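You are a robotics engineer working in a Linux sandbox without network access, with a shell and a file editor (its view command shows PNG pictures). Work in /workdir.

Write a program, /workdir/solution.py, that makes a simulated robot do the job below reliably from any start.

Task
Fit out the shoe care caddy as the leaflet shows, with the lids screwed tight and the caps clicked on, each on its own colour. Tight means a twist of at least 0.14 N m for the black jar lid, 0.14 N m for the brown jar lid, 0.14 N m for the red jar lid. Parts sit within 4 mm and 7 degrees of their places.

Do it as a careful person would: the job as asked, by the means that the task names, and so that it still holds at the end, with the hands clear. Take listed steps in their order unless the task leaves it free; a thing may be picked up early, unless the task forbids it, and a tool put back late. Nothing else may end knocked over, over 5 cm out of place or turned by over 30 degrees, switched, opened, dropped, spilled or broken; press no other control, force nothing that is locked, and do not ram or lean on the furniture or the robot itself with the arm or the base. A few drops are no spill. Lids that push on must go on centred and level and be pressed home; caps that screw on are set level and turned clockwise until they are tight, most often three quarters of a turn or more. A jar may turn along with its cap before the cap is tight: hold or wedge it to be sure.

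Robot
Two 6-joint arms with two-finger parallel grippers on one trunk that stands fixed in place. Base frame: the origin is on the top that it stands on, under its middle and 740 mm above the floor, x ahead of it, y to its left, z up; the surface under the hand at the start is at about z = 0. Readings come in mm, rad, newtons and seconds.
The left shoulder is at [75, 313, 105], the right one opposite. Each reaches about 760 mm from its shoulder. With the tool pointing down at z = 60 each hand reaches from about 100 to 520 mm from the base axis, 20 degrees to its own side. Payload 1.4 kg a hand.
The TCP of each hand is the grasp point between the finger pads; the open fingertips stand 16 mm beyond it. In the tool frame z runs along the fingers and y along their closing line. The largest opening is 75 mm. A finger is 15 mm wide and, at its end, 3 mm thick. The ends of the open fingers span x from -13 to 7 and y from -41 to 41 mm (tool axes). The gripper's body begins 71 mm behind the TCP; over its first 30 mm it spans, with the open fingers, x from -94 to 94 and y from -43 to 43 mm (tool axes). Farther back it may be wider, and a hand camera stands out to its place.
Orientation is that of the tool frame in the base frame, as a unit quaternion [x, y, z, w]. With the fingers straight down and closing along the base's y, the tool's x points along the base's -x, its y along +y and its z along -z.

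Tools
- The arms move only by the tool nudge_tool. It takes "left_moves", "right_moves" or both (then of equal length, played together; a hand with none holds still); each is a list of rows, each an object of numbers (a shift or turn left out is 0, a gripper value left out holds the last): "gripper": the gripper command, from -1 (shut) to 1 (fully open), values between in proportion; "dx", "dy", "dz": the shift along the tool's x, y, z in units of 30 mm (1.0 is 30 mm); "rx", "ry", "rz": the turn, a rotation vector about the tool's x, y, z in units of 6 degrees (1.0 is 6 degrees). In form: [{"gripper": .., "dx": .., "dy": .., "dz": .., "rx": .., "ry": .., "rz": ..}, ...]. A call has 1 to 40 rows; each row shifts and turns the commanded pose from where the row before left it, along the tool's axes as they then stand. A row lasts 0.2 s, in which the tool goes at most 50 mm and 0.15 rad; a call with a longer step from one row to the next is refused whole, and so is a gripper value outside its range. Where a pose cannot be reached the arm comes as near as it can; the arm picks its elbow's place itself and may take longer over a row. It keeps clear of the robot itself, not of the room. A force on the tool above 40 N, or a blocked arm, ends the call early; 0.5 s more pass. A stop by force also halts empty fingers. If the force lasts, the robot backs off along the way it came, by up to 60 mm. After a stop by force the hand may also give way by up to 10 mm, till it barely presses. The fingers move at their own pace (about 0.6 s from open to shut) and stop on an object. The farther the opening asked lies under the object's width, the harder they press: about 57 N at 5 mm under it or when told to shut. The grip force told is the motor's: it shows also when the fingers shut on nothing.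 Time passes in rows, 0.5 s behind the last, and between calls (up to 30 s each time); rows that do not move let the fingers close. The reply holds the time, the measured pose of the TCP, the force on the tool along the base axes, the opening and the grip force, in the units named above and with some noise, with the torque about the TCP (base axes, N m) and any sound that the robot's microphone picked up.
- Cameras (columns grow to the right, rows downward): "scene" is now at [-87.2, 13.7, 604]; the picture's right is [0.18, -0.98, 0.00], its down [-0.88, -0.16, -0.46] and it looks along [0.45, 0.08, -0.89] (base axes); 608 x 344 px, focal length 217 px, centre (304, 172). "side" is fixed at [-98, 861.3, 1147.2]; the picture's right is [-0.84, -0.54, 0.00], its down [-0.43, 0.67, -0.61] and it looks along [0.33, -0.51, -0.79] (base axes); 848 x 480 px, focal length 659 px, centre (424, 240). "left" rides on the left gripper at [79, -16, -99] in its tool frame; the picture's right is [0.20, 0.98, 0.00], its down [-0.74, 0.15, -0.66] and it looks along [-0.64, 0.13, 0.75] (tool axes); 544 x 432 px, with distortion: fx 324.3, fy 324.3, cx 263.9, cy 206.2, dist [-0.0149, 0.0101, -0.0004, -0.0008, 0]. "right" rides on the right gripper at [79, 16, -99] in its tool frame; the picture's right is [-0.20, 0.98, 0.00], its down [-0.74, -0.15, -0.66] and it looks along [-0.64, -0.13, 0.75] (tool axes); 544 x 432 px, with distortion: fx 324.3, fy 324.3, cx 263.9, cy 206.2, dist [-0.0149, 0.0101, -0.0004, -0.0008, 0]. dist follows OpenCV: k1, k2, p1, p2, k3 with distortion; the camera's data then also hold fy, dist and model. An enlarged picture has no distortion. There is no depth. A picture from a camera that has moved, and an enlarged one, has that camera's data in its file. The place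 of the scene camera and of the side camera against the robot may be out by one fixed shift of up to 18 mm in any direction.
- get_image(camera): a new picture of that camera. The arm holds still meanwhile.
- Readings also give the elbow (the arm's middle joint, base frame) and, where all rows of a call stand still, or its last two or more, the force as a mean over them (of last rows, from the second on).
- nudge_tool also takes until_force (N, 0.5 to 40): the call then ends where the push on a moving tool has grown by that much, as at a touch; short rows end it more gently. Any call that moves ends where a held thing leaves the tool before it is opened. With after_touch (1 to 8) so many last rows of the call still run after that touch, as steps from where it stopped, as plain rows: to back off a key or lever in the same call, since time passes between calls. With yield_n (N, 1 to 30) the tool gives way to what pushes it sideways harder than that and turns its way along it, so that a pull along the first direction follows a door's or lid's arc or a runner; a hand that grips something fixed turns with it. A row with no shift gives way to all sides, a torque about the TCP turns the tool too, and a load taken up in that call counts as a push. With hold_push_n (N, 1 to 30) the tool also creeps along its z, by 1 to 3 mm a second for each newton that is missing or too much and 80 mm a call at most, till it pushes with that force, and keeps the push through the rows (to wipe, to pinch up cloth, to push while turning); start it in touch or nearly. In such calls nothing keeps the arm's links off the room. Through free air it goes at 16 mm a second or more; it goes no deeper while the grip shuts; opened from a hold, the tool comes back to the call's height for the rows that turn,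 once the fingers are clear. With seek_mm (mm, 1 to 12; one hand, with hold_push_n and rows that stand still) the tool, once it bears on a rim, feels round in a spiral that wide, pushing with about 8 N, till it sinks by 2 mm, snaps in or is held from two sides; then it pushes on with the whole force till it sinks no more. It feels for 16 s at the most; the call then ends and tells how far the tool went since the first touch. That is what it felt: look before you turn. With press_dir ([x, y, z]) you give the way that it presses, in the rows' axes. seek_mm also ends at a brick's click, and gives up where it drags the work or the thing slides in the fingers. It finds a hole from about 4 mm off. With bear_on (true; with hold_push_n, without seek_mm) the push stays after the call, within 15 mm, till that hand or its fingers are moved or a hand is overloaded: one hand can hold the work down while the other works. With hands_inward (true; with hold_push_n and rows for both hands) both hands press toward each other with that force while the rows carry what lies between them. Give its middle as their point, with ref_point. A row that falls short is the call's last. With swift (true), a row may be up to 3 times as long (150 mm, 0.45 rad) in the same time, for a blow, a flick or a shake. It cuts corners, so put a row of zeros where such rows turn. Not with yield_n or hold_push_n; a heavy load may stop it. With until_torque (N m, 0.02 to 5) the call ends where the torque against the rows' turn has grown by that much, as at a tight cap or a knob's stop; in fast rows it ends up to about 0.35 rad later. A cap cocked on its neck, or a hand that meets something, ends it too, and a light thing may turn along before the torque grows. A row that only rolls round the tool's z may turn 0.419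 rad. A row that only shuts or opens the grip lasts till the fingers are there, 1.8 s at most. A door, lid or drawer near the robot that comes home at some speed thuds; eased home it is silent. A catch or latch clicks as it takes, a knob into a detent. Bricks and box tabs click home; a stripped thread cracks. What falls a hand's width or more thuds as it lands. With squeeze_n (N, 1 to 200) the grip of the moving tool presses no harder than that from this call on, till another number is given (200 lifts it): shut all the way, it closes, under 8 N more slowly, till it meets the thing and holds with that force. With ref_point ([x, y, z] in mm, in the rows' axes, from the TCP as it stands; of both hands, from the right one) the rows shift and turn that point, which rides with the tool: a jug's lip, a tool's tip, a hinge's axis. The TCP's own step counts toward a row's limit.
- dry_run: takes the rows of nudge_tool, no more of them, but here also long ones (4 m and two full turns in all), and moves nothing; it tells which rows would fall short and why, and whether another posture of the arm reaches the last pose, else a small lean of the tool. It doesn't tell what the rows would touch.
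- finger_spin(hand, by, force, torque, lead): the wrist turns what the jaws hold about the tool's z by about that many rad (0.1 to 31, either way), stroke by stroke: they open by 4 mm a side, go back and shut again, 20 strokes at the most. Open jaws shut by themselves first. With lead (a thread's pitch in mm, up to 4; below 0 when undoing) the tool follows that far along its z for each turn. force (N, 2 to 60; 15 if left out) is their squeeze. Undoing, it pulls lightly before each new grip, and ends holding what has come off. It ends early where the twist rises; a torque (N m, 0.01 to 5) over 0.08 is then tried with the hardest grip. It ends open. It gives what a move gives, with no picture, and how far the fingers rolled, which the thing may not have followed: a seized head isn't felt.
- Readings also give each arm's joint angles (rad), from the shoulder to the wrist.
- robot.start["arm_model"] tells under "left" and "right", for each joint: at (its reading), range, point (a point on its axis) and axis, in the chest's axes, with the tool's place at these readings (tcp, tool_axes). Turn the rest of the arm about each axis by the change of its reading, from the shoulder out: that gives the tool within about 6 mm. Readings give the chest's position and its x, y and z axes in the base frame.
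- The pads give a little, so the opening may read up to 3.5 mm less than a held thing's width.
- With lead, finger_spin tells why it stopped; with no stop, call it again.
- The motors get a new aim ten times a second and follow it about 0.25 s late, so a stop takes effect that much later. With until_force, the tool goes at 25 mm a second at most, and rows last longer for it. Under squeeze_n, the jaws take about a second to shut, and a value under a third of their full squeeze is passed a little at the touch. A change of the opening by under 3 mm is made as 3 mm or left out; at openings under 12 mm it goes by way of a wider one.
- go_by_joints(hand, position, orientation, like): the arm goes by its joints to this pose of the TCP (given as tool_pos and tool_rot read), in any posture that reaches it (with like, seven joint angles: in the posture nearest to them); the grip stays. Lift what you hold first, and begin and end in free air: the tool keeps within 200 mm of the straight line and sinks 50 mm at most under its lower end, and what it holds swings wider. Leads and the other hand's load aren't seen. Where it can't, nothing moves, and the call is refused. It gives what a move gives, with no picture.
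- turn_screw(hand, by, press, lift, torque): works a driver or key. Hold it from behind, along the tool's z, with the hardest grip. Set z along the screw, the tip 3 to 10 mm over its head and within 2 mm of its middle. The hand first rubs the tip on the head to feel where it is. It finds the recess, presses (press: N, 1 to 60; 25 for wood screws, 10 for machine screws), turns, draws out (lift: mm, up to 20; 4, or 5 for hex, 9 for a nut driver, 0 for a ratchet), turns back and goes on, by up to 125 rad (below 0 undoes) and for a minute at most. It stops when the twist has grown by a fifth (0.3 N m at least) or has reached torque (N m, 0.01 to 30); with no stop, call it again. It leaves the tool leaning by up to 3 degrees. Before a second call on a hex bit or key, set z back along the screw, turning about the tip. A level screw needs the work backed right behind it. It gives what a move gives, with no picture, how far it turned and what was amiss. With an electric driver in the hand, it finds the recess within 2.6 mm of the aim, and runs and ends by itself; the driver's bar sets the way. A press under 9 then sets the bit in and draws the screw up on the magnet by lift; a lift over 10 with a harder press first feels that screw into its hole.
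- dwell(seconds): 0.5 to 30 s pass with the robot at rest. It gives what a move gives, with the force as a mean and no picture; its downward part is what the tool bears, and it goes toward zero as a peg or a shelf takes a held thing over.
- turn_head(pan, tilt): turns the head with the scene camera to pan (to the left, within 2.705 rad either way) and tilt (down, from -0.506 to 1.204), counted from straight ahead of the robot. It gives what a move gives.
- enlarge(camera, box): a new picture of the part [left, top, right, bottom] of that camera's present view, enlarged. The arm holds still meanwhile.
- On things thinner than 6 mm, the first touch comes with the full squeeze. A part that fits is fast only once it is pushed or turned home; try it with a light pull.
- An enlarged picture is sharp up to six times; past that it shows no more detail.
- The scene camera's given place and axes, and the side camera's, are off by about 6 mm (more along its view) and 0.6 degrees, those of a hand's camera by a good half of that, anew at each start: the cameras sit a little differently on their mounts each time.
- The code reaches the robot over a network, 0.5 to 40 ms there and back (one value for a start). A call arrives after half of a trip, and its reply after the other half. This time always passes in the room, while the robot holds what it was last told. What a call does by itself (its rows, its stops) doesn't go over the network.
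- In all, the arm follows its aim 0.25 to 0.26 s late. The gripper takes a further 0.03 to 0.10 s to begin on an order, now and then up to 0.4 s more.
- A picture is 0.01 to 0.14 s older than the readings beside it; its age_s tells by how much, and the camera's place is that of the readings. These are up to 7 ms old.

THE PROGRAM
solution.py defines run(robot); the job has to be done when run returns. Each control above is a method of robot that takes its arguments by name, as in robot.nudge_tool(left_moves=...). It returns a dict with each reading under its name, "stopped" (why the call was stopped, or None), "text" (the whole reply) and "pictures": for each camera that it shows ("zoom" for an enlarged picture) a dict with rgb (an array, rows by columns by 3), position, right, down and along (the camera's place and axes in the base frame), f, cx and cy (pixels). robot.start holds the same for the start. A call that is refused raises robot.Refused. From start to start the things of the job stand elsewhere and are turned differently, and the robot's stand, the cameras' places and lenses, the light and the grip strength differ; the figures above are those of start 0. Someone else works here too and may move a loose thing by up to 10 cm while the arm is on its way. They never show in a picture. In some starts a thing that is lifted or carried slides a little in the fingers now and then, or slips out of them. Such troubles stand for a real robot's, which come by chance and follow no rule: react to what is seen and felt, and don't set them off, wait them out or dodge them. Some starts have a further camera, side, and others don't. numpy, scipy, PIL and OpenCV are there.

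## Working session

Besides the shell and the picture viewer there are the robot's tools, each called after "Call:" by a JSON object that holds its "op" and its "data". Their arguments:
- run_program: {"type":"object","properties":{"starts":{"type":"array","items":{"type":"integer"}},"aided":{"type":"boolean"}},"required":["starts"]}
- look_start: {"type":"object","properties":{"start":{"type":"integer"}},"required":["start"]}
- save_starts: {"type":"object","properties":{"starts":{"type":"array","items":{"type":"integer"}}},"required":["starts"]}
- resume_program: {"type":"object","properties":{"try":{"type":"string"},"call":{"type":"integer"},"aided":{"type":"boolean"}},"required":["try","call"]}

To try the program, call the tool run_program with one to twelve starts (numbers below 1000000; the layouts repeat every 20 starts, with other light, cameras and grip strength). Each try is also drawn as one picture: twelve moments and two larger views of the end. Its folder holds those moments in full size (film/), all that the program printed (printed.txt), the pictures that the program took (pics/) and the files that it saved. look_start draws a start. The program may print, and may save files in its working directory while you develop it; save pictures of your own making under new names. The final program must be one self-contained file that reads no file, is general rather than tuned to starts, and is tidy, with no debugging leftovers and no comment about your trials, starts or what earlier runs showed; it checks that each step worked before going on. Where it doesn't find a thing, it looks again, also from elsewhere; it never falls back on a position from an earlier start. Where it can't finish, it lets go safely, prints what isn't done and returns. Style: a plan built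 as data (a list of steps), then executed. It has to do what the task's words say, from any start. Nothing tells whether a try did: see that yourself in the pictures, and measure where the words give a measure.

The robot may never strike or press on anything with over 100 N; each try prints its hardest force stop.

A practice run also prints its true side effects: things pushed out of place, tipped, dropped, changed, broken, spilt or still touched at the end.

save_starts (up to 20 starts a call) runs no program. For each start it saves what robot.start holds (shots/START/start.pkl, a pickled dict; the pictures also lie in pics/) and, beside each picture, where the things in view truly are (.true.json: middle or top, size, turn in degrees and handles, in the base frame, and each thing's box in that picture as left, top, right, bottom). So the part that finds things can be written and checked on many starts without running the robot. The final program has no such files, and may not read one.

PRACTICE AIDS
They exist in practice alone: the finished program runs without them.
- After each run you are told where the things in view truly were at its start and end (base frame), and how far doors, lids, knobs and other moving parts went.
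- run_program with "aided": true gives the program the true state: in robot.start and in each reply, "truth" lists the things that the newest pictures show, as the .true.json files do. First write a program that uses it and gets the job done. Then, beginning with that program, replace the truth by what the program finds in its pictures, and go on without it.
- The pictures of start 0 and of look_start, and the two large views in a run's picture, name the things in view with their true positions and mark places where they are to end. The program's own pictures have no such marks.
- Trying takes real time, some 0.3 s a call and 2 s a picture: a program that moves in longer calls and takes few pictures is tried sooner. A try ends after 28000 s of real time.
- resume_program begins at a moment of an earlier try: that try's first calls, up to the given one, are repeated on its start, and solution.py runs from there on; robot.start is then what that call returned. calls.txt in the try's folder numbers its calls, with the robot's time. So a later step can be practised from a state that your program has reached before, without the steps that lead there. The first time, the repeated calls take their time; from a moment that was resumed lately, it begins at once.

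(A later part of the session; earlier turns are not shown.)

```bash
cd /workdir/dev; cat vision.py models.py
```

```text
from solid import *
from copy import copy
from dataclasses import dataclass, replace

# ------------------------------------------------------------------ vision


class View:
    """A picture without distortion, with the pose of its camera."""

    def __init__(self, picture, frame=None):
        rgb = np.ascontiguousarray(picture["rgb"])
        self.f, self.centre = picture["f"], np.array([picture["cx"], picture["cy"]]) - 0.5
        if picture.get("dist") is not None:
            lens, plain = (np.array([[self.f, 0, self.centre[0]], [0, fy, self.centre[1]], [0, 0, 1]])
                           for fy in (picture.get("fy") or self.f, self.f))
            maps = cv2.initUndistortRectifyMap(lens, np.array(picture["dist"], float), None, plain,
                                               rgb.shape[1::-1], cv2.CV_32FC1)
            rgb = cv2.remap(rgb, *maps, cv2.INTER_CUBIC, borderMode=cv2.BORDER_REPLICATE)
        self.rgb, self.size = rgb, np.array(rgb.shape[1::-1])
        self.soft = cv2.GaussianBlur(rgb.astype(np.float32), (0, 0), 0.7)
        self.told = pose(picture["position"], Rotation.from_matrix(
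            np.array([picture["right"], picture["down"], picture["along"]]).T).as_matrix())
        self.frame = self.told if frame is None else frame

    def shrunk(self, factor):
        """The same view with fewer pixels."""
        view = copy(self)
        view.soft = cv2.resize(cv2.GaussianBlur(self.soft, (0, 0), 0.45 * factor), None, fx=1 / factor, fy=1 / factor)
        view.f, view.centre = self.f / factor, (self.centre + 0.5) / factor - 0.5
        view.size = np.array(view.soft.shape[1::-1])
        return view

    def project(self, points):
        local = apply(inv(self.frame), points)
        return self.centre + self.f * local[..., :2] / np.maximum(local[..., 2:], 1.0)

    def rays(self, pixels):
        flat = (np.asarray(pixels, float) - self.centre) / self.f
        return unit(np.concatenate([flat, np.ones_like(flat[..., :1])], -1)) @ self.frame[:3, :3].T

    def on_level(self, pixels, z):
        rays = self.rays(pixels)
        return self.frame[:3, 3] + rays * (z - self.frame[2, 3]) / rays[..., 2:]

    def inside(self, pixels, margin=3):
        return ((pixels >= margin) & (pixels <= self.size - 1 - margin)).all(-1)

    def sample(self, pixels, image=None):
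        flat = np.asarray(pixels, np.float32).reshape(-1, 2)
        padded = np.zeros(((len(flat) // 1024 + 1) * 1024, 2), np.float32)
        padded[:len(flat)] = flat
        out = cv2.remap(self.soft if image is None else image, padded.reshape(-1, 1024, 2), None,
                        cv2.INTER_LINEAR, borderMode=cv2.BORDER_REPLICATE)
        return out.reshape(len(padded), -1)[:len(flat)].reshape(np.shape(pixels)[:-1] + (3,))


def expected_edges(view, shape, frame, others):
    """The edges of a body that the view should show: points and tangents in the
    body's frame, the change of tone across them, and a mark: 1 where that may run
    either way, as in a shadow, and 2 where it may also be missing."""
    eye = view.frame[:3, 3]
    points, tangents = shape.edges(apply(inv(frame), eye))
    world = apply(frame, points)
    pixels = view.project(world)
    along = view.project(world + tangents @ frame[:3, :3].T) - pixels
    reach = np.linalg.norm(world - eye, axis=1)
    sine = np.linalg.norm(along, axis=1) * reach / view.f
    keep = view.inside(pixels) & (sine > 0.2)
    if not keep.any():
        return points[keep], tangents[keep], points[keep], np.zeros(0, int)
    points, tangents, pixels, reach, sine = points[keep], tangents[keep], pixels[keep], reach[keep], sine[keep]
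    normal = unit(along[keep]) @ [[0, 1], [-1, 0]]
    count = len(points)
    bodies, rays = [(shape, frame), *others], view.rays(np.vstack([pixels - 0.3 * normal, pixels + 0.3 * normal]))
    depth, colour, owner = trace(bodies, eye, rays)
    shaded = np.array([body.glossy for body, _ in bodies] + [False])[owner] & (eye[2] + depth * rays[:, 2] < 42)
    depth, colour, owner = depth.reshape(2, count), colour.reshape(2, count, 3), owner.reshape(2, count)
    grazing = (tangents[:, 2] == 1) & (len(shape.tubes) > 0)
    slop = 2.0 + np.sqrt(reach / view.f) * np.where(grazing, 4.0 / sine, 1.6)
    keep = ((owner == 0) & (np.abs(depth - reach) < slop + 3)).any(0) & (depth > reach - slop).all(0)
    unknown = np.isnan(colour[..., 0]) & (owner > 0)
    colour[unknown] = 128.0
    change = tone(colour[1]) - tone(colour[0])
    optional = (owner == 0).all(0) & shape.glossy | unknown.any(0)
    either = np.maximum(2 * optional, (shaded.reshape(2, count) & (owner > 0)).any(0))
    keep &= np.linalg.norm(change, axis=1) > 0.11
    return points[keep], tangents[keep], change[keep], either[keep]


def outline(view, shape, frame, others, riders=()):
    """As expected_edges, with those of the riders: shapes and their poses in the body.
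    Only their lower edges count, since tall things may lean."""
    carried = [(rider, frame @ local) for rider, local in riders]
    found = [expected_edges(view, shape, frame, carried + others)]
    for k, (rider, local) in enumerate(riders):
        points, tangents, change, either = expected_edges(
            view, *carried[k], [(shape, frame), *carried[:k], *carried[k + 1:], *others])
        low = apply(local, points)[:, 2] < 60
        found.append((apply(local, points[low]), tangents[low] @ local[:3, :3].T, change[low], either[low]))
    return tuple(map(np.concatenate, zip(*found)))


def tone(colours):
    """Colours on a scale in which a change of hue counts more than one of light."""
    logs = np.log(colours + 25.0)
    return (logs - 0.5 * logs.mean(-1, keepdims=True)).astype(np.float32)


def agreement(change, expected, either):
    """Near 1 where a change of tone runs as expected, 0 where it doesn't."""
    along = np.einsum("...i,...i->...", change, unit(expected).astype(np.float32))
    along = np.maximum(along, -along * (either > 0))
    return along ** 3 / (np.einsum("...i,...i->...", change, change) + 1e-8) ** 1.5


def edge_strength(view, pixels, normal, expected, either, reach):
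    """How much each edge looks as expected at offsets from -reach to reach across it,
    in grey levels and as a quality from 0 to 1."""
    offsets = np.arange(-reach - 1, reach + 1.01, 0.5)
    line = pixels[:, None] + offsets[:, None] * normal[:, None]
    side = normal[:, None] @ [[0, 1.2], [-1.2, 0]]
    profile = (view.sample(line) + view.sample(line + side) + view.sample(line - side)) / 3
    tones = tone(profile)
    change = tones[:, 4:] - tones[:, :-4]
    gate = agreement(change, expected[:, None], either[:, None]) * view.inside(line[:, 2:-2], 1)
    quality = np.tanh(gate * np.linalg.norm(change, axis=-1) / faintest(expected)[:, None])
    return offsets[2:-2], np.linalg.norm(profile[:, 4:] - profile[:, :-4], axis=-1) * gate, quality


def faintest(expected):
    """The change of tone at which an edge begins to count fully."""
    return 0.025 + 0.22 * np.linalg.norm(expected, axis=-1)


def nudged(frame, twist):
    """The frame shifted and turned by a twist given in its own axes."""
    return frame @ pose(twist[:3], expm(twist[3:]))


def twist_of(frame, other):
    step = inv(frame) @ other
    return np.r_[step[:3, 3], logm(step)]


def adjoint(frame):
    """Turns a twist in a frame's own axes into the same motion in its parent's axes."""
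    out = np.kron(np.eye(2), frame[:3, :3])
    out[:3, 3:] = np.cross(frame[:3, 3], frame[:3, :3].T).T
    return out


def edge_geometry(view, frame, points, tangents):
    """Pixels and normals of edge points, and how they move with the body's twist."""
    relative = inv(view.frame) @ frame
    local = apply(relative, points)
    depth = np.maximum(local[:, 2:], 1.0)
    pixels = view.centre + view.f * local[:, :2] / depth
    ahead = tangents @ relative[:3, :3].T
    normal = unit(ahead[:, :2] - local[:, :2] / depth * ahead[:, 2:]) @ [[0, 1], [-1, 0]]
    push = view.f / depth * np.c_[normal, -(normal * local[:, :2] / depth).sum(1)] @ relative[:3, :3]
    return pixels, normal, np.c_[push, np.cross(points, push)]


def find_edges(view, frame, edges, reach):
    """Offset (px) from each expected edge to the best match near it, with its quality."""
    points, tangents, expected, either = edges
    pixels, normal, jacobian = edge_geometry(view, frame, points, tangents)
    offsets, match, quality = edge_strength(view, pixels, normal, expected, either, reach)
    peak = np.zeros(match.shape, bool)
    peak[:, 1:-1] = (match[:, 1:-1] >= match[:, :-2]) & (match[:, 1:-1] > match[:, 2:])
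    quality = quality * peak
    best = np.clip((quality * np.exp(-0.7 * (offsets / reach) ** 2)).argmax(1), 1, len(offsets) - 2)
    row = np.arange(len(points))
    a, b, c = match[row, best - 1], match[row, best], match[row, best + 1]
    found = offsets[best] + 0.25 * np.clip((a - c) / np.minimum(a - 2 * b + c, -1e-6), -1, 1)
    return found, np.where(quality[row, best] > 0.25, quality[row, best], 0.0), jacobian


@dataclass
class Fit:
    """A body's pose as fitted in one view."""
    frame: np.ndarray
    information: np.ndarray
    share: float = 0.0  # of the expected edges that were found
    count: int = 0  # of the expected edges
    hits: int = 0  # of those found
    merit: float = 0.0  # the share, less a toll for lying far from the prior
    trust: float = 0.0
    good: bool = False


def align(view, edges_at, frame, prior, spread, reaches):
    """Fit a body's pose to its edges, which edges_at gives for a pose.
    spread is the covariance of its twist from the prior."""
    stiffness = np.linalg.inv(spread)
    information, share, edges, moved = np.zeros((6, 6)), 0.0, None, FAR
    for reach in reaches:
        if moved > 1.5:
            edges, moved = edges_at(frame), 0.0
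        if len(edges[0]) < 8:
            return Fit(frame, np.zeros((6, 6)))
        found, quality, jacobian = find_edges(view, frame, edges, reach)
        offset, step = twist_of(frame, prior), np.zeros(6)
        for scale in (0.6 * reach, 0.4 * reach, 0.25 * reach, 0.25 * reach):
            weight = quality / (1 + ((found - jacobian @ step) / scale) ** 2) ** 2
            weight /= (0.4 + 0.15 * reach) ** 2
            information = jacobian.T @ (weight[:, None] * jacobian)
            step = np.linalg.solve(information + stiffness, jacobian.T @ (weight * found) + stiffness @ offset)
        frame = nudged(frame, step)
        moved += np.abs(jacobian @ step).mean()
        hit = (quality > 0) & (np.abs(found - jacobian @ step) < 1.2)
        share = float(hit.sum() / np.where(hit | (edges[3] < 2), 1, 0.4).sum())
    offset = twist_of(frame, prior)
    return Fit(frame, information, share, len(hit), hit.sum(), share - 0.007 * max(offset @ stiffness @ offset - 8, 0))


def slide(view, frame, edges, spread, count):
    """The best few poses from a coarse scan that shifts and bends the body's image."""
    points, tangents, expected, either = (e[::max(1, len(edges[0]) // 200)] for e in edges)
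    pixels = view.project(apply(frame, points))
    flow = np.stack([view.project(apply(nudged(frame, 1e-3 * e), points)) - pixels for e in np.eye(6)], -1) * 1e3
    motion = flow.mean(0)
    cover = motion @ spread @ motion.T + np.eye(2)
    gain = spread @ motion.T @ np.linalg.inv(cover)
    root = np.linalg.cholesky(spread - gain @ motion @ spread + 1e-12 * np.eye(6))
    _, sizes, ways = np.linalg.svd((flow - motion).reshape(-1, 6) @ root / np.sqrt(len(points)), full_matrices=False)
    turns = min(3, int(sizes[0] / 2.5))
    radius = min(3.0 * np.sqrt(np.linalg.eigvalsh(cover)[-1]), 100.0)
    pitch = max(1.5, radius / 18)
    line = np.arange(-int(radius / pitch) - 1, int(radius / pitch) + 2) * pitch
    shifts = np.stack(np.meshgrid(line, line), -1)
    cost = 0.004 * np.einsum("abi,ij,abj->ab", shifts, np.linalg.inv(cover), shifts)
    image = tone(cv2.GaussianBlur(view.soft, (0, 0), 0.45 * pitch))
    found = []
    for sigmas in np.linspace(-2.2, 2.2, 2 * turns + 1) * (turns > 0):
        bent = nudged(frame, sigmas * root @ ways[0])
        pixels, normal, _ = edge_geometry(view, bent, points, tangents)
        spots = (pixels + shifts[:, :, None]).astype(np.float32)
        half = (0.8 * pitch * normal).astype(np.float32)
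        change = view.sample(spots + half, image) - view.sample(spots - half, image)
        match = agreement(change, expected, either) * np.sqrt(np.einsum("abki,abki->abk", change, change))
        score = np.tanh(match / faintest(expected)).mean(-1) - cost - 0.004 * sigmas ** 2
        found += [(score[a, b], bent, shifts[a, b])
                  for a, b in np.argwhere(score >= cv2.dilate(score, np.ones((3, 3))))]
    found.sort(key=lambda entry: -entry[0])
    return [nudged(bent, gain @ shift) for _, bent, shift in found[:count]]


def shake(view, frame, edges, spread, reach):
    """The pose nearby that puts most expected edges on real ones, by random search."""
    points, tangents, expected, either = (e[::max(1, len(edges[0]) // 400)] for e in edges)
    pixels, normal, jacobian = edge_geometry(view, frame, points, tangents)
    offsets, _, match = edge_strength(view, pixels, normal, expected, either, reach)
    match = match.astype(np.float32)
    stiffness = np.linalg.inv(spread)
    cover = np.linalg.inv(stiffness + jacobian.T @ jacobian / len(points) / (0.25 * reach) ** 2)
    mean, random = np.zeros(6), np.random.default_rng(0)
    for blur in (3.0, 2.5, 2.0, 1.5, 1.0, 1.0):
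        table = np.pad(cv2.GaussianBlur(match, (15, 1), blur), ((0, 0), (1, 1)))
        twists = mean + random.standard_normal((400, 6)) @ np.linalg.cholesky(cover).T
        column = np.clip(np.rint((twists @ jacobian.T - offsets[0]) * 2) + 1, 0, len(offsets) + 1)
        score = table[np.arange(len(points)), column.astype(int)].mean(1)
        score -= 0.002 * np.einsum("ki,ij,kj->k", twists, stiffness, twists)
        best = twists[np.argsort(-score)[:30]]
        mean, cover = best.mean(0), 0.75 * np.cov(best.T) + 0.2 * cover
    return nudged(frame, mean)


def search(view, edges_at, frame, spread):
    """Like align, for a body that may be far from where it is expected."""
    edges, best = edges_at(frame), Fit(frame, np.zeros((6, 6)))
    for start in slide(view, frame, edges, spread, 3) if len(edges[0]) >= 8 else []:
        fit = align(view, edges_at, shake(view, start, edges, spread, 12), frame, spread, (5, 4, 3, 2, 2))
        best = max(best, fit, key=lambda entry: entry.merit)
        if best.merit > 0.8:
            break
    return best


def likeness(colours, colour):
    """Near 1 where a colour could be the given one in more or less light, or more vivid."""
    expected = np.log(np.asarray(colour, np.float32) + 25.0)
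    ratio, tint = np.log(colours + 25.0) - expected, expected - expected.mean(-1, keepdims=True)
    shade = ratio.mean(-1, keepdims=True)
    vivid = np.clip((ratio * tint).sum(-1, keepdims=True) / ((tint * tint).sum(-1, keepdims=True) + 1e-6), 0, 0.3)
    return np.exp(-0.5 * (shade[..., 0] / 0.42) ** 2 - 0.5 * ((ratio - shade - vivid * tint) ** 2).sum(-1) / 0.17 ** 2)


def balance(view, bodies):
    """Take the camera's exposure and colour cast out of the view."""
    pixels = np.random.default_rng(0).uniform(0, 1, (500, 2)) * view.size
    expected = trace(bodies, view.frame[:3, 3], view.rays(pixels))[1]
    seen, gain = view.sample(pixels), np.ones(3)
    for _ in range(2):
        good = likeness(seen * gain, expected) > 0.15
        if good.sum() > 40:
            gain = np.clip(np.median((expected[good] + 5) / (seen[good] + 5), axis=0), 0.65, 1.7)
    view.soft = view.soft * gain.astype(np.float32)


def surface(view, shape, frame, others, count):
    """Points that the body covers in the view and points just beside it, each
    with the body's colour there and a mark (1 on it, -1 beside it)."""
    eye = view.frame[:3, 3]
    corners = view.project(apply(frame, np.vstack(shape.corners)))
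    hull = cv2.contourArea(cv2.convexHull(corners.astype(np.float32)))
    pitch = np.sqrt(min(hull, 4 * view.size.prod()) / count) + 0.1
    low = np.maximum(corners.min(0), -view.size) - 2 * pitch
    high = np.minimum(corners.max(0), 2 * view.size) + 2 * pitch
    grid = np.stack(np.meshgrid(np.arange(low[0], high[0], pitch), np.arange(low[1], high[1], pitch)), -1)
    rays = view.rays(grid.reshape(-1, 2))
    depth, colour, owner = trace([(shape, frame), *others], eye, rays, flat=True)
    on = (owner == 0).reshape(grid.shape[:2])
    if not on.any():
        return np.zeros((0, 3)), np.zeros((0, 3)), np.zeros(0)
    away, nearest = distance_transform_edt(~on, return_indices=True)
    source = np.ravel_multi_index(nearest, on.shape).ravel()
    keep = (away.ravel() < 1.5) & (depth > depth[source] - 12) & np.isfinite(colour[source, 0])
    points = apply(inv(frame), eye + rays * depth[source, None])
    return points[keep], colour[source][keep], np.where(on.ravel(), 1, -1)[keep]


def silhouette(view, shape, frame):
    mask = np.zeros(view.size[::-1], np.uint8)
    for corners in shape.corners:
        if apply(inv(view.frame) @ frame, corners)[:, 2].min() > 5:
            cv2.fillConvexPoly(mask, cv2.convexHull(np.rint(view.project(apply(frame, corners))).astype(np.int32)), 1)
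    return mask > 0


def scan(view, shape, frames, rivals, radius, pitch, count):
    """Slide a body over the table from each of the given poses, as far as radius, and
    give the poses in which its colours fit best.  Rivals are bodies already known."""
    line = np.arange(-int(radius / pitch), int(radius / pitch) + 1) * pitch
    shifts = np.stack(np.meshgrid(line, line, [0.0]), -1).reshape(-1, 3)
    palette = shape.palette
    maps = np.array([likeness(view.soft, colour) for colour in palette], np.float32)
    for rival, frame in rivals:
        alike = ~(likeness(rival.colours.reshape(-1, 1, 3), palette) < 0.4).all(0)
        if alike.any():
            maps[alike] *= np.where(silhouette(view, rival, frame), 0.3, 1).astype(np.float32)
    maps = np.pad([maps, np.maximum(maps - likeness(view.soft, TABLE_COLOUR), 0)], ((0, 0), (0, 0), (1, 1), (1, 1)),
                  constant_values=0.25)
    moves = (shifts @ view.frame[:3, :3]).astype(np.float32)
    found = []
    for frame in frames:
        points, colours, marks = surface(view, shape, frame, [], 130)
        if (marks > 0).sum() < 8 or (marks < 0).sum() < 4:
            continue
        which = np.abs(colours[:, None] - palette).sum(-1).argmin(1)
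        local = apply(inv(view.frame) @ frame, points).astype(np.float32)

        def fit(rows, picks):
            moved = local[picks] + moves[rows, None]
            pixels = view.centre + 1.5 + view.f * moved[..., :2] / np.maximum(moved[..., 2:], 1.0)
            u, v = np.clip(pixels, 0, view.size + 1).astype(int).transpose(2, 0, 1)
            return maps[(marks[picks] < 0) * 1, which[picks], v, u].mean(1)

        on, beside = np.nonzero(marks > 0)[0], np.nonzero(marks < 0)[0]
        score = fit(slice(None), on[::len(on) // 8])
        rows = np.nonzero(score > max(0.15, 0.4 * score.max()))[0]
        score = np.zeros(len(shifts), np.float32)
        groups = [on[which[on] == colour] for colour in np.unique(which[on])]
        score[rows] = np.exp(sum(len(group) / len(on) * np.log(fit(rows, group) + 0.02) for group in groups))
        score[rows] *= 1 - 0.9 * fit(rows, beside)
        peaks = (score >= cv2.dilate(score.reshape(len(line), -1), np.ones((5, 5))).ravel()) & (score > 0.08)
        found += [(float(score[k]), shifted(frame, shifts[k])) for k in np.nonzero(peaks)[0]]
    return [frame for _, frame in sorted(found, key=lambda entry: -entry[0])[:count]]


def colour_fit(view, shape, frame, others):
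    """How well a body's colours are found on it and not beside it (0 to 1)."""
    points, colours, marks = surface(view, shape, frame, others, 300)
    pixels = view.project(apply(frame, points))
    seen, inside = view.sample(pixels), view.inside(pixels)
    fit = likeness(seen, colours)
    on, beside = fit[inside & (marks > 0)], np.maximum(fit - likeness(seen, TABLE_COLOUR), 0)[inside & (marks < 0)]
    if len(on) < 4 or len(beside) < 4:
        return 0.0
    return float(np.sqrt(on).mean() * (1 - 0.7 * beside.mean()))
from vision import *
from functools import lru_cache

# ------------------------------------------------------------------ models
# Sizes in mm.  Each thing's frame is at the middle of its underside.

PAINT = {"red": ((198, 48, 55), (142, 26, 27)), "brown": ((166, 89, 42), (130, 64, 27)),
         "black": ((48, 45, 48), (30, 25, 25)), "white": ((228, 218, 212), (212, 202, 192)),
         "blue": ((47, 86, 149), (29, 64, 123))}
WALNUT, WALNUT_FLOOR = ((130, 82, 58), (78, 42, 26)), ((80, 46, 31), (80, 46, 31))
BEECH, BRISTLE = ((232, 210, 158), (182, 141, 88)), ((231, 211, 159), (168, 134, 94))
BRASS, AMBER = ((220, 185, 80), (62, 28, 6)), ((225, 182, 85), (218, 150, 30))
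FELT, SPONGE = ((122, 115, 117), (90, 85, 87)), ((98, 89, 81), (80, 73, 68))
HOLDER, CHOCK = ((205, 155, 95), (145, 98, 55)), ((140, 86, 44), (95, 55, 26))
TUB, PAPER = ((228, 218, 205), (205, 194, 182)), ((228, 218, 210), (228, 218, 210))
DARK = ((50, 46, 46), (50, 46, 46))
ANY = (np.nan,) * 3
BOTH = (-1, 1)
FLOOR, RIM, MAT_TOP = 8.0, 50.0, 8.0


def socket(x, y, z0, z1, colour):
    """The four walls of a slot for the shoe horn."""
    return ([(box(x - 15.9, x + 15.9, y + s * 4.3, y + s * 6.65, z0, z1), colour) for s in BOTH]
            + [(box(x + s * 13.5, x + s * 15.9, y - 4.3, y + 4.3, z0, z1), colour) for s in BOTH])


def caddy_shape():
    x, y = 142.3, 87.3
    blocks = [(box(-x, x, -y, y, 0, FLOOR), WALNUT_FLOOR), *socket(20, 49, FLOOR, 36.3, WALNUT)]
    for s in BOTH:
        blocks += [(box(-150, 150, s * y, s * 95, 0, RIM), WALNUT), (box(s * x, s * 150, -y, y, 0, RIM), WALNUT)]
        for t in BOTH:
            blocks.append((box(s * x, s * (x - 5), t * 3.5, t * 8, FLOOR, 48.7), WALNUT))
            blocks += [(box(u * 47.5 + t * 3.5, u * 47.5 + t * 7.8, s * y, s * (y - 5), FLOOR, 48.7), WALNUT)
                       for u in BOTH]
    tubes = [(x, -45, 25.6, 29.8, FLOOR, 17.6, WALNUT) for x in (-95, 0, 95)]
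    tubes += [(x, 49, 8.2, 12.2, FLOOR, 37.6, BRASS) for x in (-117, -22, 73)]
    tubes += [(x, 49, 15.5, 19.4, FLOOR, 25.6, WALNUT) for x in (-76, 114)]
    return Shape(blocks, tubes, step=3)


def rack_shape():
    blocks = [(box(-145, 145, -215, 24.5, 0, MAT_TOP), FELT), *socket(100, -177, MAT_TOP, 36.3, HOLDER)]
    blocks += [(box(s * 64.4, s * 80, y + t * 3.5, y + t * 8.1, MAT_TOP, 21.6), CHOCK)
               for s in BOTH for t in BOTH for y in (0, -55, -110)]
    return Shape(blocks, [(x, -177, 9.9, 12.2, MAT_TOP, 38.2, HOLDER) for x in (35, -35, -105)])


def mat_shape():
    return Shape([(box(-120.5, 120.5, -120, 120, 0, MAT_TOP), FELT)], step=5)


def tub_shape(a, b, height, cloth_height, cloth):
    levels = ((7, 0), (0, height))
    walls = [[(t * (a - c), s * (b - c - w), z) for t in BOTH for c, z in levels for w in (0, 6)] for s in BOTH]
    walls += [[(s * (a - c - w), t * (b - c - 6), z) for t in BOTH for c, z in levels for w in (0, 6)] for s in BOTH]
    heap = box(35 - a, a - 35, 20 - b, b - 20, 0, cloth_height)
    return Shape([(wall, TUB) for wall in walls], step=5,
                 vague=[(heap, (cloth, cloth)), (box(7 - a, a - 7, 7 - b, b - 7, 0, 4), (TUB[1], TUB[1]))])


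def leaflet_shape():
    foot, rest = ([(0.553 * z + d, y, z) for z in span for y in (-212, 212) for d in (0, 4)]
                  for span in ((0, 60), (60, 266)))
    return Shape([(foot, PAPER)], step=5, vague=[(rest, ANY)])


def divider_shape():
    blocks = [box(-86, -3.7, -3, 3, 0, 42), box(3.7, 86, -3, 3, 0, 42), box(-3.7, 3.7, -3, 3, 0, 21)]
    return Shape([(block, BEECH) for block in blocks], step=3, glossy=True)


def mirrored(outline):
    return [(s * x, z) for x, z in outline for s in BOTH]


def panel_shape():
    blocks = [box(-43.9, 43.9, -3, 3, 0, 42), plate(mirrored([(111, 42), (92.5, 70)]), 6),
              plate(mirrored([(75.2, 96), (62, 116)]), 6)]
    for s in BOTH:
        blocks += [box(s * 51.1, s * 141, -3, 3, 0, 42), box(s * 43.9, s * 51.1, -3, 3, 21.5, 42),
                   plate([(s * 42.5, 70), (s * 42.5, 96), (s * 75.2, 96), (s * 92.5, 70)], 6)]
        for z, t in ((70, 1), (96, -1)):
            blocks += [plate([(s * 42.5, z), (s * (42.5 - a), z + t * b), (s * 39.8, z + t * 2.7)], 6)
                       for a, b in ((8, 0), (0, 8))]
    return Shape([(block, BEECH) for block in blocks], glossy=True)


def horn_shape():
    outlines = [(11, 0), (11, 40)], [(11, 40), (17.7, 92), (15, 105), (7, 112)]
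    return Shape([(plate(mirrored(outline), 4), AMBER) for outline in outlines], step=2.5, glossy=True)


def turned(*sections, glossy=False):
    return Shape(tubes=[(0, 0, *section) for section in sections], step=2.5, glossy=glossy)


def dauber_shape(paint):
    return turned((0, 7.65, 0, 82.2, paint), (0, 12, 82.2, 94.2, paint), (0, 12.3, 94.2, 112, BRISTLE), glossy=True)


def jar_shape(paint):
    return turned((0, 22, 0, 0.8, ANY), (0, 25, 0.8, 8, paint), (0, 25, 8, 28, ANY), (0, 25, 28, 33.2, (paint[1], paint[1])),
                  (19.3, 22.2, 33.2, 46, PAINT["white"]), (0, 19.3, 33.2, 46, paint))


def lid_shape(paint):
    side = (paint[1], paint[1])
    return turned((22.8, 26, 0, 13, side), (0, 26, 13, 14.3, side), (0, 25.05, 14.3, 15, paint), glossy=True)


def bottle_shape(paint):
    paint = (paint[1], paint[1])
    return turned((0, 13.8, 0, 1.2, paint), (0, 15.1, 1.2, 37, paint), (0, 15.1, 37, 56, ANY), (0, 15.1, 56, 73.4, paint),
                  (0, 14, 73.4, 74.4, paint), (0, 11.7, 74.4, 85.5, paint), (0, 10.1, 85.5, 90.8, SPONGE),
                  (0, 7.3, 90.8, 94, SPONGE), glossy=True)


def cap_shape(paint):
    return turned((12, 14.9, 0, 21, paint), (0, 14.9, 21, 23.3, paint), (0, 13.6, 23.3, 24.6, paint), glossy=True)


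# A finger's sections from the tip back: z, x from, x to, inner face, outer face.
FINGER = np.array([(15.6, -5.5, 6.0, 0.0, 3.2), (-6.4, -27.7, 5.4, 1.2, 7.0), (-28.4, -46.8, 4.9, 2.5, 16.1),
                   (-48.4, -70.0, 4.3, 3.6, 25.0), (-62.4, -90.0, 3.9, 4.3, 25.0)])


@lru_cache(maxsize=None)
def gripper_shape(opening):
    blocks = [([(x, s * (opening / 2 + y), z) for z, *span in FINGER[k:k + 2] for x in span[:2] for y in span[2:]], DARK)
              for k in range(len(FINGER) - 1) for s in BOTH]
    body = [(box(-92, 4, -66, 66, -90, -57), DARK), (box(-76, -12, -32, 32, -200, -90), DARK)]
    body.append((box(-12, 85, -18, 18, -150, -112), DARK))
    return Shape(blocks, step=2.5, vague=body)


LINKS = [Shape(vague=[(box(-45, 45, -48, 48, -40, length + 40), ANY)]) for length in (UPPER, FORE, WRIST)]
```

```bash
cd /workdir/dev; cat belief.py parts.py
```

```text
from models import *
from scipy.linalg import block_diag

# ------------------------------------------------------------------ belief
# The arms' readings, the cameras' places and the things' poses are all a little
# wrong.  One extended Kalman filter corrects them together from the pictures.


def spread_of(shift, turn):
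    """Covariance of a twist from its standard deviations in mm and degrees."""
    return np.diag(np.square(np.r_[np.broadcast_to(shift, 3), deg(np.broadcast_to(turn, 3))]))


class Belief:
    def __init__(self):
        self.cover, self.members = np.zeros((0, 0)), []

    def enrol(self, member, cover):
        member.slot = slice(len(self.cover), len(self.cover) + len(cover))
        self.cover = block_diag(self.cover, cover)
        self.members.append(member)

    def redefine(self, slot, jacobian, noise):
        """The error in slot becomes a linear function of all errors, plus noise."""
        rows = jacobian @ self.cover
        self.cover[slot, :], self.cover[:, slot] = rows, rows.T
        self.cover[slot, slot] = rows @ jacobian.T + noise

    def relative(self, viewer, thing):
        """The thing's pose seen from the viewer, with the Jacobian and covariance of its twist."""
        (eye, eye_jacobian), (frame, jacobian) = viewer.where(), thing.where()
        jacobian = jacobian - adjoint(inv(frame) @ eye) @ eye_jacobian
        return inv(eye) @ frame, jacobian, jacobian @ self.cover @ jacobian.T + spread_of(0.02, 0.005)

    def absorb(self, camera, thing, fitted, information, trust=1.0, with_prior=True):
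        """Take in a measured pose; with_prior if it was fitted with the present belief as its prior."""
        expected, _, spread = self.relative(camera, thing)
        pull = with_prior * trust * np.linalg.solve(spread, twist_of(expected, fitted))
        weight, total = trust * information, np.zeros(len(self.cover))
        for _ in range(3):
            expected, jacobian, spread = self.relative(camera, thing)
            gain = self.cover @ jacobian.T @ np.linalg.inv(np.eye(6) + weight @ spread)
            step = gain @ (weight @ (twist_of(expected, fitted) + jacobian @ total) + pull) - total
            for member in self.members:
                member.correct(step[member.slot])
            total += step
        self.cover -= gain @ weight @ jacobian @ self.cover
        self.cover = (self.cover + self.cover.T) / 2


class Node:
    """An uncertain pose, in the room or riding on a parent."""

    def __init__(self, belief, local, spread, parent=None):
        self.belief, self.local, self.parent = belief, local, parent
        belief.enrol(self, spread)

    @property
    def frame(self):
        return self.local if self.parent is None else self.parent.frame @ self.local

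    def where(self):
        """The pose in the room, and how its twist depends on all errors."""
        jacobian = np.zeros((6, len(self.belief.cover)))
        jacobian[:, self.slot] = np.eye(6)
        if self.parent is None:
            return self.local, jacobian
        base, base_jacobian = self.parent.where()
        return base @ self.local, jacobian + adjoint(inv(self.local)) @ base_jacobian

    def correct(self, step):
        self.local = nudged(self.local, step)

    def loosen(self, spread):
        self.belief.cover[self.slot, self.slot] += spread

    def put(self, local, spread, parent=None):
        """Forget the pose and begin anew."""
        self.local, self.parent = local, parent
        self.belief.redefine(self.slot, np.zeros((6, len(self.belief.cover))), spread)

    def ride(self, parent, spread):
        """Keep the present pose, but go with another parent (None: the room) from now on."""
        local, jacobian = self.where() if parent is None else self.belief.relative(parent, self)[:2]
        self.belief.redefine(self.slot, jacobian, spread)
        self.local, self.parent = local, parent


class Thing(Node):
    finest = 1.3  # px a mm; beyond that the rounding of its edges shows

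    def __init__(self, belief, name, shape):
        super().__init__(belief, np.eye(4), np.zeros((6, 6)))
        self.name, self.shape, self.known, self.done = name, shape, False, False

    @property
    def placed(self):
        """Whether its pose is known, and that of what it rides on."""
        return self.known and (not isinstance(self.parent, Thing) or self.parent.placed)


class Arm:
    """An arm's readings, and a model of how far they are from the truth: an offset
    of each joint, the sag of three joints, and a rest that changes as it moves."""

    REST = spread_of(1.2, 0.25)
    finest = 5.0
    MOUNT = {"left": (-0.59897, -0.48817, 1.30398), "right": (-0.51452, -0.63244, 1.6899)}

    def __init__(self, belief, hand):
        self.belief, self.hand = belief, hand
        self.errors, self.q, self.reading, self.opening, self.load = np.zeros(15), None, None, 75.0, None
        self.aimed = None  # what it would read in free air under its present command
        belief.enrol(self, block_diag(np.diag(deg([3, 3, 3, 3, 3, 4.5, 1, 1, 1]) ** 2), self.REST))
        mount = pose([79.1, -16.4 * SIDE[hand], -98.9], expm(self.MOUNT[hand]))
        self.camera = Node(belief, mount, spread_of([2.5, 2.5, 4.5], 0.3), self)

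    def read(self, reply):
        hand, before = self.hand, self.q
        self.reading = pose(reply[hand + "_tool_pos"], Rotation.from_quat(reply[hand + "_tool_rot"]).as_matrix())
        self.opening, self.force = reply[hand + "_grip_width"], np.array(reply[hand + "_force"])
        self.moment, self.squeezing = np.array(reply[hand + "_moment"]), reply[hand + "_finger_force"] > 5
        self.q = inverse(hand, self.reading)
        if self.q is None:
            self.q = joints_of(hand, reply[hand + "_joint angles"])
        moved = 0.0 if before is None else np.linalg.norm(self.q - before)
        if moved > 0.003:
            keep, rest = 0.985 * np.exp(-moved / 1.2), slice(self.slot.start + 9, self.slot.stop)
            jacobian = keep * np.eye(len(self.belief.cover))[rest]
            self.belief.redefine(rest, jacobian, (1 - keep ** 2) * self.REST)
            self.errors[9:] *= keep

    def bends(self, q):
        """How the true joint angles depend on the offsets and sags."""
        upper, fore, hand = np.sin(q[1]), np.sin(q[1] + q[2] - FORE_BEND), np.sin(q[1] + q[2] + q[3])
        levers = [upper + 0.7 * fore + 0.2 * hand, fore + 0.3 * hand, hand]
        return np.c_[np.eye(6), np.eye(6)[:, 1:4] * levers]

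    def actual(self, q):
        return q + self.bends(q) @ self.errors[:9]

    def tool_at(self, q):
        return nudged(forward(self.hand, self.actual(q)), self.errors[9:])

    def joints_for(self, tool):
        """The readings at which the tool truly has this pose, or None."""
        actual = inverse(self.hand, nudged(tool, -self.errors[9:]))
        if actual is None:
            return None
        return actual - self.bends(actual - self.errors[:6]) @ self.errors[:9]

    @property
    def frame(self):
        return self.tool_at(self.q)

    def where(self):
        frame = self.frame
        _, points, spins = chain(self.hand, self.actual(self.q))
        by_joint = np.vstack([(np.cross(spins, frame[:3, 3] - points) @ frame[:3, :3]).T, (spins @ frame[:3, :3]).T])
        jacobian = np.zeros((6, len(self.belief.cover)))
        jacobian[:, self.slot] = np.c_[by_joint @ self.bends(self.q), np.eye(6)]
        return frame, jacobian

    def correct(self, step):
        self.errors += step

    @property
    def shape(self):
        return gripper_shape(round(self.opening * 2) / 2)

    def links(self):
        """Rough bodies for the upper arm, the forearm and the wrist."""
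        _, points, spins = chain(self.hand, self.actual(self.q))
        ways = unit(np.diff(points[1:5], axis=0))
        return [(shape, pose(point, np.array([np.cross(spins[1], way), spins[1], way]).T))
                for shape, point, way in zip(LINKS, points[1:], ways)]
from belief import *

# ------------------------------------------------------------------- parts

PAD = np.array([-2.0, 0.0, 8.0])  # the middle of the finger pads, in the tool's frame
LYING, UPSIDE_DOWN = [turn @ rot("x", np.pi / 2) for turn in headings(range(0, 360, 15))], rot("x", np.pi)


@dataclass(frozen=True)
class Kind:
    build: object  # makes the shape
    width: float  # between the fingers
    spots: tuple  # (x, z) where the pads may take it, the best first
    depth: float  # how far it goes into or onto its seat
    round: bool = True


DIVIDER = Kind(divider_shape, 6.0, ((28, 29), (45, 29), (-15, 29), (-45, 29)), 42.0, round=False)
PANEL = Kind(panel_shape, 6.0, ((0, 104), (62, 84), (-62, 84), (85, 58), (-85, 58)), 42.0, round=False)
HORN = Kind(horn_shape, 4.0, ((0, 90),), 28.3, round=False)
JAR = Kind(jar_shape, 50.0, ((0, 27),), 9.6)
LID = Kind(lid_shape, 52.0, ((0, 10.5), (0, 12.5), (0, 15)), 8.0)
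BOTTLE = Kind(bottle_shape, 30.0, ((0, 60), (0, 45)), 17.6)
CAP = Kind(cap_shape, 29.8, ((0, 14), (0, 17)), 18.0)
DAUBER = Kind(dauber_shape, 25.0, ((0, 96),), 29.6)


@dataclass(frozen=True)
class Step:
    """One line of the leaflet: a part, what it goes on, and where on that."""
    name: str
    kind: Kind
    colour: str
    base: str
    seat: tuple  # x, y, z and turn (degrees) in the base's frame
    action: str = "insert"
    racked: tuple = None  # x and y of its holder on the rack


PLAN = [
    Step("first divider", DIVIDER, None, "caddy", (-47.5, 0, FLOOR, 90), racked=(0, -55)),
    Step("second divider", DIVIDER, None, "caddy", (47.5, 0, FLOOR, 90), racked=(0, -110)),
    Step("handle panel", PANEL, None, "caddy", (0, 0, FLOOR, 0), racked=(0, 0)),
    Step("black jar", JAR, "black", "caddy", (-95, -45, FLOOR, 0)),
    Step("brown jar", JAR, "brown", "caddy", (0, -45, FLOOR, 0)),
    Step("red jar", JAR, "red", "caddy", (95, -45, FLOOR, 0)),
    Step("black lid", LID, "black", "black jar", (0, 0, 38, 0), "screw"),
    Step("brown lid", LID, "brown", "brown jar", (0, 0, 38, 0), "screw"),
    Step("red lid", LID, "red", "red jar", (0, 0, 38, 0), "screw"),
    Step("white bottle", BOTTLE, "white", "caddy", (-76, 49, FLOOR, 0)),
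    Step("blue bottle", BOTTLE, "blue", "caddy", (114, 49, FLOOR, 0)),
    Step("white cap", CAP, "white", "white bottle", (0, 0, 76, 0), "click"),
    Step("blue cap", CAP, "blue", "blue bottle", (0, 0, 76, 0), "click"),
    Step("black dauber", DAUBER, "black", "caddy", (-117, 49, FLOOR, 0), racked=(-35, -177)),
    Step("brown dauber", DAUBER, "brown", "caddy", (-22, 49, FLOOR, 0), racked=(35, -177)),
    Step("red dauber", DAUBER, "red", "caddy", (73, 49, FLOOR, 0), racked=(-105, -177)),
    Step("shoe horn", HORN, None, "caddy", (20, 49, FLOOR, 0), racked=(100, -177)),
]


class Part(Thing):
    finest = 2.2

    def __init__(self, belief, step):
        kind = step.kind
        super().__init__(belief, step.name, kind.build(PAINT[step.colour]) if step.colour else kind.build())
        self.step, self.kind = step, kind
        self.guesses = [(0.0, np.eye(4))]  # poses from its own that a view left open, with their scores
        self.seat = pose(step.seat[:3], rot("z", deg(step.seat[3])))
        sides = np.vstack([self.shape.edges(np.array(eye))[0] for eye in ((FAR, 0, 0), (0, FAR, 0))])
        self.skin = sides[np.unique((sides // 7).astype(int), axis=0, return_index=True)[1]]

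    def spread(self, shift, turn):
        """As spread_of; a round part's turn about its own axis is of no interest."""
        return spread_of(shift, np.broadcast_to(turn, 3) * [1, 1, 0.01 if self.kind.round else 1])

    def fills(self, opening):
        """Whether shut fingers that stand this far apart can be holding the part."""
        return 0.85 * self.kind.width - 1.5 < opening < self.kind.width + 3

    def tilt_between(self, a, b):
        """The angle between two of its poses, but for a round part's turn about its own axis."""
        return np.arccos(np.clip(a[:3, 2] @ b[:3, 2], -1, 1)) if self.kind.round else gap(a, b)[1]

    def differs(self, a, b):
        return gap(a, b)[0] > 10 or self.tilt_between(a, b) > deg(6)

    def resting(self, xy, axes, level):
        """The pose with these axes whose middle is over xy and that touches the level."""
        lowest = (np.vstack(self.shape.corners) @ axes[2]).min()
        return pose([*(xy - (axes @ self.shape.middle)[:2]), level - lowest], axes)

    def attitudes(self):
        """The ways it can stand or lie on a flat top, and how likely each is."""
        if not self.kind.round:
            return [(LYING, 1.0), (headings(range(0, 180, 15)), 0.9)]
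        return [([np.eye(3)], 1.0), (LYING, 0.65 if self.kind is LID else 0.95), ([UPSIDE_DOWN], 0.7)]

    def balls(self, frame):
        """Its skin in this pose, as balls of no size."""
        return np.c_[apply(frame, self.skin), np.zeros(len(self.skin))]
```

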